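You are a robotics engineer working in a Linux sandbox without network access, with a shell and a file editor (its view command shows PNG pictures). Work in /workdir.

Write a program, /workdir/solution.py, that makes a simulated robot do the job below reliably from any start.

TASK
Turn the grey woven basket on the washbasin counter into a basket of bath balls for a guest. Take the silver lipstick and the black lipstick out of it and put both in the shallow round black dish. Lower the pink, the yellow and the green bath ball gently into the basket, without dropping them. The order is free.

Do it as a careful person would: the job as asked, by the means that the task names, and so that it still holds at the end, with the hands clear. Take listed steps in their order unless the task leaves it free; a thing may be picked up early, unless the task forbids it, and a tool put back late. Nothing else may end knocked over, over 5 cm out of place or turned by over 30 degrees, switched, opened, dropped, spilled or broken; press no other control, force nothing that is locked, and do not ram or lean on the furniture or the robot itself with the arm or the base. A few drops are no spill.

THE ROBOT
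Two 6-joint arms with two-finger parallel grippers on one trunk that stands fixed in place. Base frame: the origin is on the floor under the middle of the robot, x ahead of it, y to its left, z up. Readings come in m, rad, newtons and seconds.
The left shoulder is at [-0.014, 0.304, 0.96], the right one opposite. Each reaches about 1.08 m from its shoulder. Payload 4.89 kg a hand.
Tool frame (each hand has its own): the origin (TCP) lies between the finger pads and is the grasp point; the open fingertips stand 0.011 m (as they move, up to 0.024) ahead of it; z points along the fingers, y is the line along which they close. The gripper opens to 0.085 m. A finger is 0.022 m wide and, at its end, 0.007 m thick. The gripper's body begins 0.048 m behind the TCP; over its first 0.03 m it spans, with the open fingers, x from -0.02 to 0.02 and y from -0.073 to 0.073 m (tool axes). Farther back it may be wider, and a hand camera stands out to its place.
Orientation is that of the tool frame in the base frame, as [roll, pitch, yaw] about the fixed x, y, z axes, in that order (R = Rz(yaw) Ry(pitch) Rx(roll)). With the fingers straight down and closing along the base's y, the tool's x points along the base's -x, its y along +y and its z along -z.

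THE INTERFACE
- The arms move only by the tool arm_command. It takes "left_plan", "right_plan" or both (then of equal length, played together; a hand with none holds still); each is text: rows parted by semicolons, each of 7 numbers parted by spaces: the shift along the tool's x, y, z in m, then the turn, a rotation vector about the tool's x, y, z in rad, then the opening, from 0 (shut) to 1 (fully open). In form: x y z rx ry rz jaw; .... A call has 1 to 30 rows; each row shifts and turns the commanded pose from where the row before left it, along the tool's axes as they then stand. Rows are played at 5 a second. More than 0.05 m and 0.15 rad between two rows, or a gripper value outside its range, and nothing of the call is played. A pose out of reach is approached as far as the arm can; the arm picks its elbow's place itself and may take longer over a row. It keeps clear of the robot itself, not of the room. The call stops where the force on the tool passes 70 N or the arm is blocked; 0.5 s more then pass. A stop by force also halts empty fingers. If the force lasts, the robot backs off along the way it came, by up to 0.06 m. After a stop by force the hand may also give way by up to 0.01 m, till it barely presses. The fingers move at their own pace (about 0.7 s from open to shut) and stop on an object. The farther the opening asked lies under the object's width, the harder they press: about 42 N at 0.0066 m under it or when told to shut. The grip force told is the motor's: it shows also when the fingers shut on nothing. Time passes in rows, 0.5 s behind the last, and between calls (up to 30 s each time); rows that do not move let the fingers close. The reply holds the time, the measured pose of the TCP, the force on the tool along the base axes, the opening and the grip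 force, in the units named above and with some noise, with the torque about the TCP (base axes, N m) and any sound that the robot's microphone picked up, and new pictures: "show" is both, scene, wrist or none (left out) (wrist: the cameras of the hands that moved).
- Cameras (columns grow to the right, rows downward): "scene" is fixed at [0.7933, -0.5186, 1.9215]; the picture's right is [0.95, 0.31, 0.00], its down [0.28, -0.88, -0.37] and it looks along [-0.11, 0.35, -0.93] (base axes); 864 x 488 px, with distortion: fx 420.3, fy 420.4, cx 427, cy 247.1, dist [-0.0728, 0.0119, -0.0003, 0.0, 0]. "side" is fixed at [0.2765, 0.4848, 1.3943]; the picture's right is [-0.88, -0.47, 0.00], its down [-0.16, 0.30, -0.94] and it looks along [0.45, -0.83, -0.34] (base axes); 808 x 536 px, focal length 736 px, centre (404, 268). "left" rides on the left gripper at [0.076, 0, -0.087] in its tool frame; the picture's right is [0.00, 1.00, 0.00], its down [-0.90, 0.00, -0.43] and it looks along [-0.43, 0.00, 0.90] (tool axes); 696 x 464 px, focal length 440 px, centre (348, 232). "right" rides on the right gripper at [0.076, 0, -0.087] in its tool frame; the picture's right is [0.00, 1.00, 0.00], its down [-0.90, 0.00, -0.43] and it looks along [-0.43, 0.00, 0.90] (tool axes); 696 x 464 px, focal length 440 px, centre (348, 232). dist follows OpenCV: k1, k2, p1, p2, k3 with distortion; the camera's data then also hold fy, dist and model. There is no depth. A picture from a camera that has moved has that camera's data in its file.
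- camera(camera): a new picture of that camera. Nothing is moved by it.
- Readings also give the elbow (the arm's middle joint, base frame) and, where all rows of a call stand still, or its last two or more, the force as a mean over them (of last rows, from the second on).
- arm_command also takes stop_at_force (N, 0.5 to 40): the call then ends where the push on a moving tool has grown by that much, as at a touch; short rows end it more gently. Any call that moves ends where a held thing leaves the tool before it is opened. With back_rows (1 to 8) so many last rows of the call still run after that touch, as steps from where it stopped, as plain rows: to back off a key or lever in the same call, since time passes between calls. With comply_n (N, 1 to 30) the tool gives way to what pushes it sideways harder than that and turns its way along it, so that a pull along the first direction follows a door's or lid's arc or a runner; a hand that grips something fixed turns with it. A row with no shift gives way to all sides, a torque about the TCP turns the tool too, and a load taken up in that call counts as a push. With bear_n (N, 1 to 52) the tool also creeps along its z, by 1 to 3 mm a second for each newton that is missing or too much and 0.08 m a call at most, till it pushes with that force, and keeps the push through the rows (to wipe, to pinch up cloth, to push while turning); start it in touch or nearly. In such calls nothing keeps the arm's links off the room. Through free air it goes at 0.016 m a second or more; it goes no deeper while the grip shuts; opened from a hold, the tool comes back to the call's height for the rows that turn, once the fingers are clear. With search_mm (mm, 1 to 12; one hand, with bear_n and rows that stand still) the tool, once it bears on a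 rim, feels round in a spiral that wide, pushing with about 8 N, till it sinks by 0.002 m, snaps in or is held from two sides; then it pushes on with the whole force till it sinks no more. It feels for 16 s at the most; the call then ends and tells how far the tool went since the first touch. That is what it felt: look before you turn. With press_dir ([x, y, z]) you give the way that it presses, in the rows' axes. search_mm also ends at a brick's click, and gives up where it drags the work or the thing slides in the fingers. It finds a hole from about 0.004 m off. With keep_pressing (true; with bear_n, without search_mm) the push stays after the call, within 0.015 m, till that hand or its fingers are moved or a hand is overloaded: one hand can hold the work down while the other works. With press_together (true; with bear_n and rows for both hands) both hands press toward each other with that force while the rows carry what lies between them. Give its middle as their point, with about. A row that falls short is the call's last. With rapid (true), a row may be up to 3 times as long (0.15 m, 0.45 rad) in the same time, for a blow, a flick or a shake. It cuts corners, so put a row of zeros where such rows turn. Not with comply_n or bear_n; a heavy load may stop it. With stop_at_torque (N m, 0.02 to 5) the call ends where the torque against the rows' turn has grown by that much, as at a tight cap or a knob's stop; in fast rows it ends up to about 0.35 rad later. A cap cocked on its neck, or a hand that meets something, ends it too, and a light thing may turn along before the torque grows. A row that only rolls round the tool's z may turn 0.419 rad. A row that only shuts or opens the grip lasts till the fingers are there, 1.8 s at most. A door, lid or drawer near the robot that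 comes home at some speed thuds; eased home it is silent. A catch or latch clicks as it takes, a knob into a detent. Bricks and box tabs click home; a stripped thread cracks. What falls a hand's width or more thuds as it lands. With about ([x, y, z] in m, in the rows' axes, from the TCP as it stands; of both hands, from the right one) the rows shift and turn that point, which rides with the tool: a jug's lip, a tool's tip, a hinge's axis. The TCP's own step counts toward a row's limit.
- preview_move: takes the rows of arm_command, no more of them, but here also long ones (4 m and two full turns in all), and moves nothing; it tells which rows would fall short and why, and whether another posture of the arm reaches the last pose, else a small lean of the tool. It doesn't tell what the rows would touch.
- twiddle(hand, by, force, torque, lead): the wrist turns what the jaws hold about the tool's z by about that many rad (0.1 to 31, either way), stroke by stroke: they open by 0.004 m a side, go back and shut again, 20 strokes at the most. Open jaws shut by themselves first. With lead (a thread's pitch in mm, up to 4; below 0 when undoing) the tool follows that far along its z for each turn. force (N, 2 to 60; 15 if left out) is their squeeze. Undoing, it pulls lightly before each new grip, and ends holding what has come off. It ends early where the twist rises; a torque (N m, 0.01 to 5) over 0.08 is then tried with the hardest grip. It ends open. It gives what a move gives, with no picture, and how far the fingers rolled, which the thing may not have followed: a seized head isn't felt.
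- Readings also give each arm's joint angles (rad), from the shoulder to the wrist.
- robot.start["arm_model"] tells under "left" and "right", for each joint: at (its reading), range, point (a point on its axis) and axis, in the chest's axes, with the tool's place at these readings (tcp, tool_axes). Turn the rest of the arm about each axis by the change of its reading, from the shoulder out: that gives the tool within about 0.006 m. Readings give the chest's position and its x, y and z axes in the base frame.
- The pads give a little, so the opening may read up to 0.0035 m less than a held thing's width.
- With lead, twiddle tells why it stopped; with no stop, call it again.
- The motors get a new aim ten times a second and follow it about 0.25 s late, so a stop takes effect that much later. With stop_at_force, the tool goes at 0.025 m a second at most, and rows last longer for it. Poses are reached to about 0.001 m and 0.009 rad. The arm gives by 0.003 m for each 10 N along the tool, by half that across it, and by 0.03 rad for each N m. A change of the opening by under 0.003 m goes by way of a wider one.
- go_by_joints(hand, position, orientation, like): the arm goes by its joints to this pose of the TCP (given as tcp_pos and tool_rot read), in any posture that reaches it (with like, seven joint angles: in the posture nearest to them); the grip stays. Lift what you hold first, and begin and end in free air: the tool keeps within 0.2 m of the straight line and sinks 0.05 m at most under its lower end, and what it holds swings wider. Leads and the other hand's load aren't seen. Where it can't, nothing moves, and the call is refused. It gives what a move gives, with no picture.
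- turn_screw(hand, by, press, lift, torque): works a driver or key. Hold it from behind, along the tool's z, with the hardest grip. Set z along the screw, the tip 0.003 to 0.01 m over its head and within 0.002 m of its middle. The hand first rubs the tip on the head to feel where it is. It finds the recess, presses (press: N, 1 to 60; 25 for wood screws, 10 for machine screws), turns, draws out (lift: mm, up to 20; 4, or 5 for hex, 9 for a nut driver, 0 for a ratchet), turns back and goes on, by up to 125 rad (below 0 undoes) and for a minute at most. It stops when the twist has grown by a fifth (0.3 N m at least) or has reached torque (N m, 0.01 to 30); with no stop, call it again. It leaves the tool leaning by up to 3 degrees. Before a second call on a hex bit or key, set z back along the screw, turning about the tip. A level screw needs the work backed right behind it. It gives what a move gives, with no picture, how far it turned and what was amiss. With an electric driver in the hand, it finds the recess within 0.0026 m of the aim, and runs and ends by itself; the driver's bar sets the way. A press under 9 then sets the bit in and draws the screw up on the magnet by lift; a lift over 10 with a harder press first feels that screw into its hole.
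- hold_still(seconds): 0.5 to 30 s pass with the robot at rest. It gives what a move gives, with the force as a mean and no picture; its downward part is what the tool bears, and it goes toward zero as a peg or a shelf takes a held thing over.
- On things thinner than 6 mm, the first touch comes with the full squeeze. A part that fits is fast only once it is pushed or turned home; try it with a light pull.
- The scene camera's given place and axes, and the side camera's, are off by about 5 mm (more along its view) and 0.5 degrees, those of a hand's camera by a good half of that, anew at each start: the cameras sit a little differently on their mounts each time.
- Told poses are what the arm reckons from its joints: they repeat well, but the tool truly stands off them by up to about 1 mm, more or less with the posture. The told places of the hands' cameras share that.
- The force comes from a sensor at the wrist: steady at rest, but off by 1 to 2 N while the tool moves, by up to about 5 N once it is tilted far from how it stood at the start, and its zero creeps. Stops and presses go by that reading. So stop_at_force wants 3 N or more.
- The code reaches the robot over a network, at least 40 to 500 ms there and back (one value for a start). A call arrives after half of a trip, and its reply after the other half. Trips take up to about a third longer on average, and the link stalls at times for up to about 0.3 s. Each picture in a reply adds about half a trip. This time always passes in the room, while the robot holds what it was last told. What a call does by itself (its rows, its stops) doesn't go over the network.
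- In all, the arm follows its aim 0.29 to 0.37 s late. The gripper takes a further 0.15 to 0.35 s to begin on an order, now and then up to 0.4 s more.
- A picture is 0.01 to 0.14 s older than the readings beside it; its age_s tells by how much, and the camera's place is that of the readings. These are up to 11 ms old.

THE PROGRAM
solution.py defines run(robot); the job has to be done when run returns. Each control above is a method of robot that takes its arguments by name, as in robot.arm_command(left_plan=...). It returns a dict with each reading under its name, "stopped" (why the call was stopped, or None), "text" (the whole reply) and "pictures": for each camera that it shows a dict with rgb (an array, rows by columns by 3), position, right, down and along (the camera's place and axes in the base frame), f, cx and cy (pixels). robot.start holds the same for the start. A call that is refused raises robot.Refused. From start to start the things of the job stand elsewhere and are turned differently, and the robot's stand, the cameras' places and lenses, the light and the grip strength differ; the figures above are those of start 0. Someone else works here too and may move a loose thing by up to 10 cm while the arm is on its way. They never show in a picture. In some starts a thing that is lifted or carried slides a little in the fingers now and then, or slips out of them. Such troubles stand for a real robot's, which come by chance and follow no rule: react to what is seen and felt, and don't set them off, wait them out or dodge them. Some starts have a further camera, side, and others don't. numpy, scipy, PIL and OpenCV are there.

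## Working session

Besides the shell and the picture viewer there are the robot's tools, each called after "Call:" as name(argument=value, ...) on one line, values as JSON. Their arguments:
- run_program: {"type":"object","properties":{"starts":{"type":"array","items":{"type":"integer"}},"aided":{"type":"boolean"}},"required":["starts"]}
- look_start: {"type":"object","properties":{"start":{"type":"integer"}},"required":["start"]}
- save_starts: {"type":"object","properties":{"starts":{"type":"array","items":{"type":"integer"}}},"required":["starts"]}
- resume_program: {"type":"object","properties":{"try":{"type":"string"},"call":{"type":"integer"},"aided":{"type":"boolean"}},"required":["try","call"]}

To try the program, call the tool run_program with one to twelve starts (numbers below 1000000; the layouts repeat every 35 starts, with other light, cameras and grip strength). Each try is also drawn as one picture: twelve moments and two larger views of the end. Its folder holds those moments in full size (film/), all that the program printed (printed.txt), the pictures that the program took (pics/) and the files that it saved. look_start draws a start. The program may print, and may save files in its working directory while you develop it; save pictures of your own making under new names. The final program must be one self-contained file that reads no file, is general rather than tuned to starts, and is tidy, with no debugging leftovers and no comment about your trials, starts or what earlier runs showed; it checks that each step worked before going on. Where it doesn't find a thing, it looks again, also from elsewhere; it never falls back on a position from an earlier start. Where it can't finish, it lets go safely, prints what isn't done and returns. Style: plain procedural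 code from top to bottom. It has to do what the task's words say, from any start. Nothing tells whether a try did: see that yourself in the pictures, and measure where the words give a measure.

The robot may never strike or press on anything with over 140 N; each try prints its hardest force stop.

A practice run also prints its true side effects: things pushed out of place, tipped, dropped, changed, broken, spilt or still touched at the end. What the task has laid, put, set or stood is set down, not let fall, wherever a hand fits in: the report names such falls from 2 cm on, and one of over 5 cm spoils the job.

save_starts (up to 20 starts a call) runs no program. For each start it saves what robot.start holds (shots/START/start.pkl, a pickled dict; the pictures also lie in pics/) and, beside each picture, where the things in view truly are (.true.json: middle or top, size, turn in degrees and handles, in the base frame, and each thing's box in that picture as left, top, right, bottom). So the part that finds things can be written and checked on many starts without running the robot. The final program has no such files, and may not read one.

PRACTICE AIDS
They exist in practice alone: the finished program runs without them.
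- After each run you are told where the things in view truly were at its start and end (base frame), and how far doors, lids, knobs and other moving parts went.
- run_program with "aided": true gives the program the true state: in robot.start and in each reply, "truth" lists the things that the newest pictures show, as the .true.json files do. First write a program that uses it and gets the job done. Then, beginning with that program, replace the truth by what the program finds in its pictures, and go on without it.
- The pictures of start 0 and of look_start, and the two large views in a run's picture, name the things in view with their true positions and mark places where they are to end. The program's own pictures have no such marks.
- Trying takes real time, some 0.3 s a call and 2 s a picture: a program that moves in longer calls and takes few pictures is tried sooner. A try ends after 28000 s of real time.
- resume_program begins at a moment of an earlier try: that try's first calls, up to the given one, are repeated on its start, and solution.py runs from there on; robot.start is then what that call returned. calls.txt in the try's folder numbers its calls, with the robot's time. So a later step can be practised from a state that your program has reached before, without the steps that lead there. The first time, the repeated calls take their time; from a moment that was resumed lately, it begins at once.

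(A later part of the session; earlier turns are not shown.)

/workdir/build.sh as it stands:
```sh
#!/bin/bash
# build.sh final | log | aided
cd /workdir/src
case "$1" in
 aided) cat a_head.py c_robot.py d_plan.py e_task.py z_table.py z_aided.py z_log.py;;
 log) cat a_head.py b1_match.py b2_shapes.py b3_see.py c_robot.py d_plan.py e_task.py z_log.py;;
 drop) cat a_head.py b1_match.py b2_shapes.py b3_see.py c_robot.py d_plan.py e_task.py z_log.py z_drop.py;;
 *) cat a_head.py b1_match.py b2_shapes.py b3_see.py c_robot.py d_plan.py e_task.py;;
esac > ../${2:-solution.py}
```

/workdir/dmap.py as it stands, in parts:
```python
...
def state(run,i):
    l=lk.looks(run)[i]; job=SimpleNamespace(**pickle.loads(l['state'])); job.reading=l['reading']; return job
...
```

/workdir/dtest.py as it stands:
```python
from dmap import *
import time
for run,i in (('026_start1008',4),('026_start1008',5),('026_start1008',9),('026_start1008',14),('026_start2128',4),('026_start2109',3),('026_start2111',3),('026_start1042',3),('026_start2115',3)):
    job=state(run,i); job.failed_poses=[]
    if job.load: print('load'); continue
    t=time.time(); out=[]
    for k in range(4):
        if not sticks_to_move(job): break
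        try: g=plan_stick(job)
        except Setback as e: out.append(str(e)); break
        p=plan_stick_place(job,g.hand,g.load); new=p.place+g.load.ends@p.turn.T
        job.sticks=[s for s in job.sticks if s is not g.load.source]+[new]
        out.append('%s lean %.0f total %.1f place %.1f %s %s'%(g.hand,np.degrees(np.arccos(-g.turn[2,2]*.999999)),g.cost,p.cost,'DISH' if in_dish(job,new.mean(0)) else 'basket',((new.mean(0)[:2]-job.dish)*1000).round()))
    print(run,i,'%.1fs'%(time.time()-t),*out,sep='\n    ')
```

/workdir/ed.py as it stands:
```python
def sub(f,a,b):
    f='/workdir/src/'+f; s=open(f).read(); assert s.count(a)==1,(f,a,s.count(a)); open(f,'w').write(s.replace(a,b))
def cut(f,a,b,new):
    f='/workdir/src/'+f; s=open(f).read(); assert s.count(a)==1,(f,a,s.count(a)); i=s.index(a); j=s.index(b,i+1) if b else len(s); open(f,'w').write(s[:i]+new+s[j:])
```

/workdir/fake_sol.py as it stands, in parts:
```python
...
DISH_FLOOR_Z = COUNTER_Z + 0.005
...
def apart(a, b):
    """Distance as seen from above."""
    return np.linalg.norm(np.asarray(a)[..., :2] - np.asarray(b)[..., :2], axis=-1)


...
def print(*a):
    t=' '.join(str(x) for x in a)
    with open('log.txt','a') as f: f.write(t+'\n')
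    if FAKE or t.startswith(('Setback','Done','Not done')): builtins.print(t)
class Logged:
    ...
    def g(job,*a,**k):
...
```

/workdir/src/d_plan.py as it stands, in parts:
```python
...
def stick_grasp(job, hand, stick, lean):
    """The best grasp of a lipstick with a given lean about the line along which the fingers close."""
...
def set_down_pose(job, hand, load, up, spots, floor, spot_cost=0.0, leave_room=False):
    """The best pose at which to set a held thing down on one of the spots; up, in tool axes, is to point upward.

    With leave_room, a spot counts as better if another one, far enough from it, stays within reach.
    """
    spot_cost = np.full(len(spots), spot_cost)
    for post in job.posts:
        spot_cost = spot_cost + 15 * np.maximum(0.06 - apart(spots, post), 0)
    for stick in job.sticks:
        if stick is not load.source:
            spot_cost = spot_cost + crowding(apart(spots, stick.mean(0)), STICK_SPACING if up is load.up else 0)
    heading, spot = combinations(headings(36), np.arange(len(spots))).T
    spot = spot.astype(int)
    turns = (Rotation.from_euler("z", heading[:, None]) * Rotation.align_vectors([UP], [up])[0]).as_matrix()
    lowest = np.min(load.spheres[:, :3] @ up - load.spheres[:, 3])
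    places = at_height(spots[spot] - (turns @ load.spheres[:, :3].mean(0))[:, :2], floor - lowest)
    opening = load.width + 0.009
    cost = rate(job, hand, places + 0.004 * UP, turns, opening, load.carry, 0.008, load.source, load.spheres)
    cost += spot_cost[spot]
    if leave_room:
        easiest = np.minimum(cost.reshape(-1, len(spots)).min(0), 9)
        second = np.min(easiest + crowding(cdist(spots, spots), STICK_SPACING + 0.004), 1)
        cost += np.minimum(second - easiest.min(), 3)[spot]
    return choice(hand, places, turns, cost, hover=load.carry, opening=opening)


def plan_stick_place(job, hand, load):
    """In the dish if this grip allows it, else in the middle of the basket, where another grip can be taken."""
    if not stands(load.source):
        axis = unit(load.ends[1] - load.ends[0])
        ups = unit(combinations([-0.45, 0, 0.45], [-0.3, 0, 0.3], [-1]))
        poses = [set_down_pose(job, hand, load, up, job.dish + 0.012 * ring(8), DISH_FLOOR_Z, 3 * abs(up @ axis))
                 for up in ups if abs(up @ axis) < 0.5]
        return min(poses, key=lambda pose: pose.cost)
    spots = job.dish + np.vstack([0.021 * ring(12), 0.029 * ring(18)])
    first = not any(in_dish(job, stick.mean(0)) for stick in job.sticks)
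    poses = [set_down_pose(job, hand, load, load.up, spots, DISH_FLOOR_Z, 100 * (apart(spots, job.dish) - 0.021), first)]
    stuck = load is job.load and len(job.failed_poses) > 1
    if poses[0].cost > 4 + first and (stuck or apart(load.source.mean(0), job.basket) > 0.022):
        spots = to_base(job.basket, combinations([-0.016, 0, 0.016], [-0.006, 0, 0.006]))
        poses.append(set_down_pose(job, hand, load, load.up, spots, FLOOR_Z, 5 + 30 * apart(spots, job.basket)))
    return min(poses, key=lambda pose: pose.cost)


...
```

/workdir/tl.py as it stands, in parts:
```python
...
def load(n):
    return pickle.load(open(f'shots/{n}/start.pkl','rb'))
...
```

```bash
cd /workdir && grep -v -E "^#[0-9]+ t|camera" runs/026_start2128/log.txt | cut -c1-130 | head -70; python - <<'E'
from dmap import *
for i in (3,4,5):
    job=state('026_start2128',i); job.failed_poses=[]
    print(i,len(job.posts),job.doubt,job.counter.round(4).tolist(),job.basket.round(4).tolist(),[s.mean(0).round(3).tolist() for s in job.sticks], job.load is not None)
    if job.load: continue
    for s in job.sticks:
        for h in job.arms:
            gs=[stick_grasp(job,h,s,l) for l in np.radians([0,10,18,26,32,38,44,50])]
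            print('  ',h,' '.join('%.1f/%.1f'%(g.cost,plan_stick_place(job,h,g.load).cost) if np.isfinite(g.cost) else '-' for g in gs))
E
```

```text
== survey
    saw[1] s 2 di 4 s 52 b 2 bk 2 b 2 b 2 s 52 s 2 posts 9 MISSING ['lipstick']  1.4s
    saw[2] s 1 di 4 s 2 b 2 bk 2 b 2 b 1 s 2 s 1 posts 11   0.6s
    saw[3] s 1 di 6 s 2 b 2 bk 2 b 2 b 1 s 1 s 2 posts 10   0.3s
    saw[4] s 2 di 4 s 3 b 2 bk 1 b 2 b 1 s 2 s 3 posts 3   0.3s
    freedom 4 shift [-0.024 -0.012] -> 10 6s
== shift_basket 
    saw[5] s 2 di 4 s 3 b 2 bk 1 b 2 b 1 s 3 s 2 posts 3   0.3s
    saw[6] s 2 di 4 s 2 b 2 bk 3 b 2 b 2 s 2 s 2 posts 3   0.4s
    freedom 10  2s
== pick_up plan_stick
    plan_stick left [0.7901 0.2334 0.9246] lean 44 cost 8.17   1.7s
    saw[7] s 2 di 5 s 2 b 2 bk 3 b 2 b 2 s 2 s 2 posts 2   0.3s
    plan_stick left [0.7899 0.2309 0.9297] lean 32 cost 7.60   1.4s
== put_stick
    saw[8] di 5 s 2 b 2 bk 3 b 2 b 2 posts 2   0.3s
    saw[9] di 3 s 2 b 2 bk 3 b 2 b 2 posts 1   0.3s
    saw[10] s 2 di 6 s 2 b 2 bk 3 b 2 b 2 s 2 posts 1   0.3s
    freedom 10  2s
== pick_up plan_stick
    plan_stick left [0.7538 0.2064 0.9347] lean 18 cost 10.26   0.9s
    saw[11] s 2 di 6 s 2 b 2 bk 3 b 2 b 2 s 2 s 2 posts 1   0.4s
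    plan_stick left [0.7545 0.2065 0.9347] lean 18 cost 9.08   0.7s
== put_stick
    saw[12] s 3 di 3 b 3 bk 3 b 2 b 2 s 3 posts 1   0.4s
    saw[13] s 3 di 3 b 3 bk 2 b 2 b 2 s 3 posts 1   0.4s
    saw[14] s 3 di 3 s 2 b 3 bk 2 b 2 b 2 s 2 s 3 posts 1   0.3s
    freedom 10 shift [ 0.012 -0.012] -> 18 3s
== shift_basket 
    saw[15] s 2 di 2 s 2 b 3 bk 2 b 2 b 2 s 2 s 2 posts 1   0.3s
    saw[16] s 2 di 2 s 2 b 4 bk 5 b 4 b 2 s 2 s 2 posts 1   0.3s
    freedom 18  2s
== pick_up plan_stick
    plan_stick left [0.7863 0.2123 0.9315] lean 38 cost 5.11   0.7s
    saw[17] s 2 di 2 s 2 b 3 bk 2 b 2 b 2 s 2 s 2 posts 1   0.4s
    plan_stick left [0.7859 0.2145 0.934 ] lean 38 cost 4.05   0.8s
== put_stick
    saw[18] s 2 di 2 b 3 bk 2 b 2 b 2 s 2 posts 1   0.3s
    saw[19] s 2 di 2 b 3 bk 2 b 2 b 2 posts 1   0.2s
    saw[20] s 2 di 4 s 2 b 3 bk 2 b 2 b 2 s 2 s 2 posts 1   0.3s
    freedom 18  2s
== pick_up plan_ball
    basket_place left [0.7878 0.2538 0.9101] lean 27 cost 12.18 lift 18.8  0.1s
    plan_ball left [0.6813 0.182  0.8875] lean 25 cost 2.24   0.4s
    saw[21] s 2 di 4 s 2 b 3 bk 2 b 3 b 3 s 2 s 2 posts 1   0.4s
    basket_place left [0.7878 0.2538 0.9101] lean 27 cost 12.20 lift 18.8  0.1s
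    plan_ball left [0.6834 0.1826 0.8875] lean 25 cost 0.82   0.4s
== put_ball
    basket_place left [0.7878 0.2538 0.9101] lean 27 cost 11.41 lift 18.8  0.1s
    saw[22] s 2 di 4 s 2 b 3 bk 2 b 3 s 2 s 2 posts 1   0.3s
    basket_place left [0.7878 0.2538 0.9101] lean 27 cost 10.98 lift 18.8  0.1s
    saw[23] s 2 di 1 s 2 b 2 bk 2 b 2 b 3 s 2 s 2 posts 1   0.3s
    freedom 22 shift [-0.024 -0.   ] -> 39 3s
== shift_basket 
    saw[24] s 2 di 1 s 2 b 2 bk 2 b 2 b 3 s 2 s 2 posts 1   0.4s
    saw[25] s 2 di 3 s 2 b 2 bk 2 b 3 b 2 s 2 s 2 posts 1   0.3s
    freedom 38  3s
    plan_push right [0.7801 0.2651 0.9096] lean 29 cost 33.61   1.0s
== make_room 
    saw[26] s 2 di 3 s 2 b 2 bk 2 b 3 b 1 s 2 s 2 posts 1   0.4s
    plan_push right [0.7805 0.2595 0.9096] lean 29 cost 32.61   1.1s
    saw[27] s 2 di 3 s 2 b 2 bk 1 b 2 b 1 s 2 s 2 posts 1   0.3s
    freedom 41  3s
== pick_up plan_ball
    basket_place right [0.7753 0.2489 0.9088] lean 25 cost 33.58 lift 17.2  0.1s
    plan_ball right [0.6601 0.2802 0.8875] lean 25 cost 2.09   0.2s
    saw[28] s 2 di 3 s 2 b 2 bk 0 b 1 b 1 s 2 s 2 posts 1   0.4s
    basket_place right [0.7754 0.2484 0.9088] lean 25 cost 33.49 lift 17.2  0.1s
    plan_ball right [0.661  0.2805 0.8875] lean 25 cost 0.61   0.2s
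== put_ball
3 11 0.0 [1.09, 0.3884, -0.0083] [0.7982, 0.2591, 1.5682] [[0.823, 0.247, 0.89], [0.779, 0.217, 0.89]] False
   right - - - - - 4.5/7.1 6.7/7.0 6.6/7.1
   left - - - 6.4/6.5 6.7/6.4 7.6/6.4 8.4/7.0 -
   right - - - - - - - -
   left - - 2.7/inf 5.1/7.7 - - - -
4 10 0.0 [1.09, 0.3884, -0.0083] [0.7982, 0.2591, 1.5682] [[0.823, 0.247, 0.89], [0.779, 0.217, 0.89]] False
   right - - - - - 4.5/7.1 6.7/7.0 6.6/7.1
   left - - - 6.4/6.5 7.0/6.4 7.6/6.5 8.3/7.0 -
   right - - - - - - - -
   left - - 2.7/inf 5.2/7.8 - - - -
5 3 0.0 [1.09, 0.3884, -0.0083] [0.7993, 0.2602, 1.5697] [[0.824, 0.25, 0.89], [0.78, 0.221, 0.89]] False
   right - - - - - 5.4/7.1 5.0/7.0 6.9/7.1
   left - - - - 6.1/2.7 6.1/2.7 8.3/2.4 8.0/2.5
   right - - - - 7.4/8.5 - - -
   left - - 2.5/inf 3.5/9.6 5.6/4.9 - - -
```

```bash
cd /workdir && cat > /tmp/e1.py <<'E'
from ed import *
sub('d_plan.py','''    poses = [set_down_pose(job, hand, load, load.up, spots, DISH_FLOOR_Z, 100 * (apart(spots, job.dish) - 0.021), first)]
''','''    near_rim = 100 * (apart(spots, job.dish) - 0.021)
    poses = [set_down_pose(job, hand, load, load.up, spots, DISH_FLOOR_Z, near_rim, leave_room=first)]
''')
E
PYTHONPATH=. python /tmp/e1.py && ./build.sh final && awk 'length>120{print FILENAME": "FNR": "length}' solution.py; ./build.sh aided fake_sol.py; nproc; (seq 0 34 | OMP_NUM_THREADS=1 OPENBLAS_NUM_THREADS=1 timeout 560 xargs -P $(nproc) -n 1 python fake.py | sort -n | cut -c1-170); ./build.sh log
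```

```text
2
0 cpu 16 sim 168 {'right'} falls [0, 0, 0, 7, 11] [] Done: the lipsticks are in the dish, the balls in the basket.
1 cpu 16 sim 166 {'right'} falls [0, 0, 0, 7, 11] [] Done: the lipsticks are in the dish, the balls in the basket.
2 cpu 16 sim 172 {'right'} falls [0, 0, 0, 7, 10] [] Done: the lipsticks are in the dish, the balls in the basket.
3 cpu 19 sim 203 {'right'} falls [0, 0, 0, 0, 6, 5] [] Done: the lipsticks are in the dish, the balls in the basket.
4 cpu 19 sim 176 {'right'} falls [0, 0, 0, 7, 10] [] Done: the lipsticks are in the dish, the balls in the basket.
5 cpu 16 sim 165 {'right'} falls [0, 0, 0, 7, 10] [] Done: the lipsticks are in the dish, the balls in the basket.
6 cpu 15 sim 164 {'right'} falls [0, 0, 0, 7, 11] [] Done: the lipsticks are in the dish, the balls in the basket.
7 cpu 17 sim 174 {'right'} falls [0, 0, 0, 7, 11] ['the things are not where they were'] Done: the lipsticks are in the dish, the balls in the basket.
8 cpu 15 sim 161 {'right'} falls [0, 0, 0, 7, 11] [] Done: the lipsticks are in the dish, the balls in the basket.
9 cpu 14 sim 165 {'right'} falls [0, 0, 0, 7, 11] [] Done: the lipsticks are in the dish, the balls in the basket.
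10 cpu 11 sim 169 {'right'} falls [0, 0, 0, 5, 12] [] Done: the lipsticks are in the dish, the balls in the basket.
11 cpu 14 sim 163 {'right'} falls [0, 0, 0, 7, 11] [] Done: the lipsticks are in the dish, the balls in the basket.
12 cpu 12 sim 160 {'right'} falls [0, 0, 0, 7, 11] [] Done: the lipsticks are in the dish, the balls in the basket.
13 cpu 12 sim 174 {'right'} falls [0, 0, 0, 7, 11] [] Done: the lipsticks are in the dish, the balls in the basket.
14 cpu 13 sim 157 {'right'} falls [0, 0, 0, 7, 11] [] Done: the lipsticks are in the dish, the balls in the basket.
15 cpu 14 sim 171 {'right'} falls [0, 0, 0, 7, 11] [] Done: the lipsticks are in the dish, the balls in the basket.
16 cpu 16 sim 163 {'right'} falls [0, 0, 0, 7, 11] [] Done: the lipsticks are in the dish, the balls in the basket.
17 cpu 16 sim 167 {'right'} falls [0, 0, 0, 7, 11] [] Done: the lipsticks are in the dish, the balls in the basket.
18 cpu 16 sim 162 {'right'} falls [0, 0, 0, 7, 11] [] Done: the lipsticks are in the dish, the balls in the basket.
19 cpu 17 sim 165 {'right'} falls [0, 0, 0, 7, 11] [] Done: the lipsticks are in the dish, the balls in the basket.
20 cpu 16 sim 168 {'right'} falls [0, 0, 0, 7, 11] [] Done: the lipsticks are in the dish, the balls in the basket.
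21 cpu 17 sim 181 {'right'} falls [0, 0, 0, 0, 5] [] Done: the lipsticks are in the dish, the balls in the basket.
22 cpu 17 sim 175 {'right'} falls [0, 0, 0, 7, 11] [] Done: the lipsticks are in the dish, the balls in the basket.
23 cpu 15 sim 157 {'right'} falls [0, 0, 0, 7, 11] [] Done: the lipsticks are in the dish, the balls in the basket.
24 cpu 17 sim 177 {'right'} falls [0, 0, 0, 7, 11] [] Done: the lipsticks are in the dish, the balls in the basket.
25 cpu 17 sim 173 {'right'} falls [0, 0, 0, 7, 11] [] Done: the lipsticks are in the dish, the balls in the basket.
26 cpu 18 sim 170 {'right'} falls [0, 0, 0, 0, 5] [] Done: the lipsticks are in the dish, the balls in the basket.
27 cpu 16 sim 168 {'right'} falls [0, 0, 0, 7, 11] [] Done: the lipsticks are in the dish, the balls in the basket.
28 cpu 55 sim 287 {'right', 'left'} falls [0, 0, 0, 18, 20, 11] [] Done: the lipsticks are in the dish, the balls in the basket.
29 cpu 17 sim 166 {'right'} falls [0, 0, 0, 7, 11] [] Done: the lipsticks are in the dish, the balls in the basket.
30 cpu 18 sim 167 {'right'} falls [0, 0, 0, 7, 11] ['the things are not where they were'] Done: the lipsticks are in the dish, the balls in the basket.
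31 cpu 13 sim 171 {'right'} falls [0, 0, 0, 7, 11] [] Done: the lipsticks are in the dish, the balls in the basket.
32 cpu 17 sim 167 {'right'} falls [0, 0, 0, 7, 11] [] Done: the lipsticks are in the dish, the balls in the basket.
33 cpu 22 sim 229 {'right'} falls [0, 0, 0, 0, 6, 5] [] Done: the lipsticks are in the dish, the balls in the basket.
34 cpu 16 sim 161 {'right'} falls [0, 0, 0, 7, 11] [] Done: the lipsticks are in the dish, the balls in the basket.
```

```bash
cd /workdir && for n in 7 30; do grep -n "Setback" -B22 -A3 /tmp/fake_$n.txt | cut -c1-140; echo; done
```

```text
27-    saw[2] b 0 b 0 b 0 di 2 bk 0 s 0 posts 1   0.0s
28-#14 t16.7 cpu6 arm r [0.4107, -0.9563, 1.028] [180.0, 26.0, 110.0] F 0 w 0.02 ['']
29-#15 camera right
30-    stick in hand [12.1 -0.  38.1] expected [12.1 -0.  38. ]
31-    basket [  0.416  -0.818 -91.007] balls in []
32-    saw[3] b 0 b 0 b 0 di 2 bk 0 s 0 posts 1   0.0s
33-#16 t17.6 cpu6 arm r [0.3792, -0.9381, 1.028] [180.0, 26.0, 110.0] F 0 w 0.02 ['']
34-#17 camera right
35-    stick in hand [12.1 -0.  38.1] expected [12.1 -0.  38. ]
36-    basket [  0.416  -0.818 -91.007] balls in []
37-    saw[4] b 0 b 0 b 0 di 2 bk 0 s 0 posts 1   0.0s
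38-#18 t18.5 cpu6 arm r [0.4107, -0.9563, 1.028] [180.0, 26.0, 110.0] F 0 w 0.02 ['']
39-#19 camera right
40-    stick in hand [12.1 -0.  38.1] expected [12.1 -0.  38. ]
41-    basket [  0.416  -0.818 -91.007] balls in []
42-    saw[5] b 0 b 0 b 0 di 2 bk 0 s 0 posts 1   0.0s
43-#20 t19.4 cpu6 arm r [0.3792, -0.9381, 1.028] [180.0, 26.0, 110.0] F 0 w 0.02 ['']
44-#21 camera right
45-    stick in hand [12.1 -0.  38.1] expected [12.1 -0.  38. ]
46-    basket [  0.416  -0.818 -91.007] balls in []
47-    saw[6] b 0 b 0 b 0 di 2 bk 0 s 0 posts 1   0.0s
48-== recover 
49:Setback: the things are not where they were
50-#22 t19.4 cpu6 hold r [0.3792, -0.9381, 1.028] [180.0, 26.0, 110.0] F 0 w 0.02 ['']
51-== survey
52-#23 t23.5 cpu6 arm r [0.3854, -0.8, 1.185] [-180.0, -15.0, -0.0] F 0 w 0.02 ['']

27-    saw[2] b 0 b 0 b 0 di 2 bk 0 s 0 posts 1   0.0s
28-#14 t21.5 cpu6 arm r [0.897, -0.4333, 1.028] [-180.0, 26.0, 130.0] F 0 w 0.02 ['']
29-#15 camera right
30-    stick in hand [12.1  0.  38. ] expected [12.1 -0.  38. ]
31-    basket [   0.82    -0.311 -135.01 ] balls in []
32-    saw[3] b 0 b 0 b 0 di 2 bk 0 s 0 posts 1   0.0s
33-#16 t22.4 cpu6 arm r [0.9285, -0.4151, 1.028] [-180.0, 26.0, 130.0] F 0 w 0.02 ['']
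34-#17 camera right
35-    stick in hand [12.1  0.  38. ] expected [12.1 -0.  38. ]
36-    basket [   0.82    -0.311 -135.01 ] balls in []
37-    saw[4] b 0 b 0 b 0 di 2 bk 0 s 0 posts 1   0.0s
38-#18 t23.3 cpu6 arm r [0.897, -0.4333, 1.028] [-180.0, 26.0, 130.0] F 0 w 0.02 ['']
39-#19 camera right
40-    stick in hand [12.1  0.  38. ] expected [12.1 -0.  38. ]
41-    basket [   0.82    -0.311 -135.01 ] balls in []
42-    saw[5] b 0 b 0 b 0 di 2 bk 0 s 0 posts 1   0.0s
43-#20 t24.2 cpu6 arm r [0.9285, -0.4151, 1.028] [-180.0, 26.0, 130.0] F 0 w 0.02 ['']
44-#21 camera right
45-    stick in hand [12.1  0.  38. ] expected [12.1 -0.  38. ]
46-    basket [   0.82    -0.311 -135.01 ] balls in []
47-    saw[6] b 0 b 0 b 0 di 2 bk 0 s 0 posts 1   0.0s
48-== recover 
49:Setback: the things are not where they were
50-#22 t24.2 cpu6 hold r [0.9285, -0.4151, 1.028] [-180.0, 26.0, 130.0] F 0 w 0.02 ['']
51-== survey
52-#23 t26.9 cpu7 arm r [0.8108, -0.3323, 1.185] [180.0, -15.0, 75.0] F 0 w 0.02 ['']
```

```bash
cd /workdir && cat > /tmp/e1.py <<'E'
from ed import *
sub('d_plan.py','''        cost += np.minimum(second - easiest.min(), 3)[spot]
''','''        cost += np.minimum((second - easiest.min()) / 2, 3)[spot]
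    cost -= 0.3 * (apart(places, job.aim[hand][0]) < 0.006)
''')
E
PYTHONPATH=. python /tmp/e1.py && ./build.sh aided fake_sol.py; (seq 0 34 | OMP_NUM_THREADS=1 OPENBLAS_NUM_THREADS=1 timeout 560 xargs -P 2 -n 1 python fake.py | sort -n | cut -c1-110 | grep -v '\[\] Done'); python dtest.py | tr '\n' ' ' | sed 's/026_/\n026_/g; s/     / | /g'; ./build.sh log
```

```text
026_start1008 | 4 | 3.1s | left lean 32 total 7.3 place 2.6 DISH [-18. -10.] | left lean 18 total 11.1 place 7.8 basket [-167.  -10.] | left lean 38 total 6.7 place 2.4 DISH [-15.  25.] 
026_start1008 | 5 | 2.9s | left lean 32 total 5.1 place 1.6 DISH [-18. -10.] | left lean 18 total 10.5 place 7.4 basket [-163.   -9.] | left lean 32 total 4.8 place 2.5 DISH [-14.  25.] 
026_start1008 | 9 | 1.7s | left lean 18 total 9.9 place 7.3 basket [-166.  -12.] | left lean 32 total 4.8 place 2.4 DISH [-22. -19.] 
026_start1008 | 14 | 0.9s | left lean 32 total 5.5 place 3.4 DISH [-22. -19.] 
026_start2128 | 4 | 4.0s | right lean 38 total 11.2 place 6.9 basket [-164.   12.] | no clear pose to take a lipstick 
026_start2109 | 3 | 1.3s | right lean 26 total 2.4 place 1.0 DISH [-18.  11.] 
026_start2111 | 3 | 2.9s | right lean 18 total 2.1 place 1.1 DISH [-21.   0.] | right lean 18 total 3.6 place 1.5 DISH [10. 18.] 
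026_start1042 | 3 | 4.8s | right lean 0 total 1.8 place 1.4 DISH [-11. -18.] | right lean 10 total 5.8 place 2.4 DISH [ 0. 21.] 
026_start2115 | 3 | 3.0s | right lean 26 total 2.3 place 0.8 DISH [10. 18.] | right lean 10 total 4.2 place 2.2 DISH [-22.  19.] 
```

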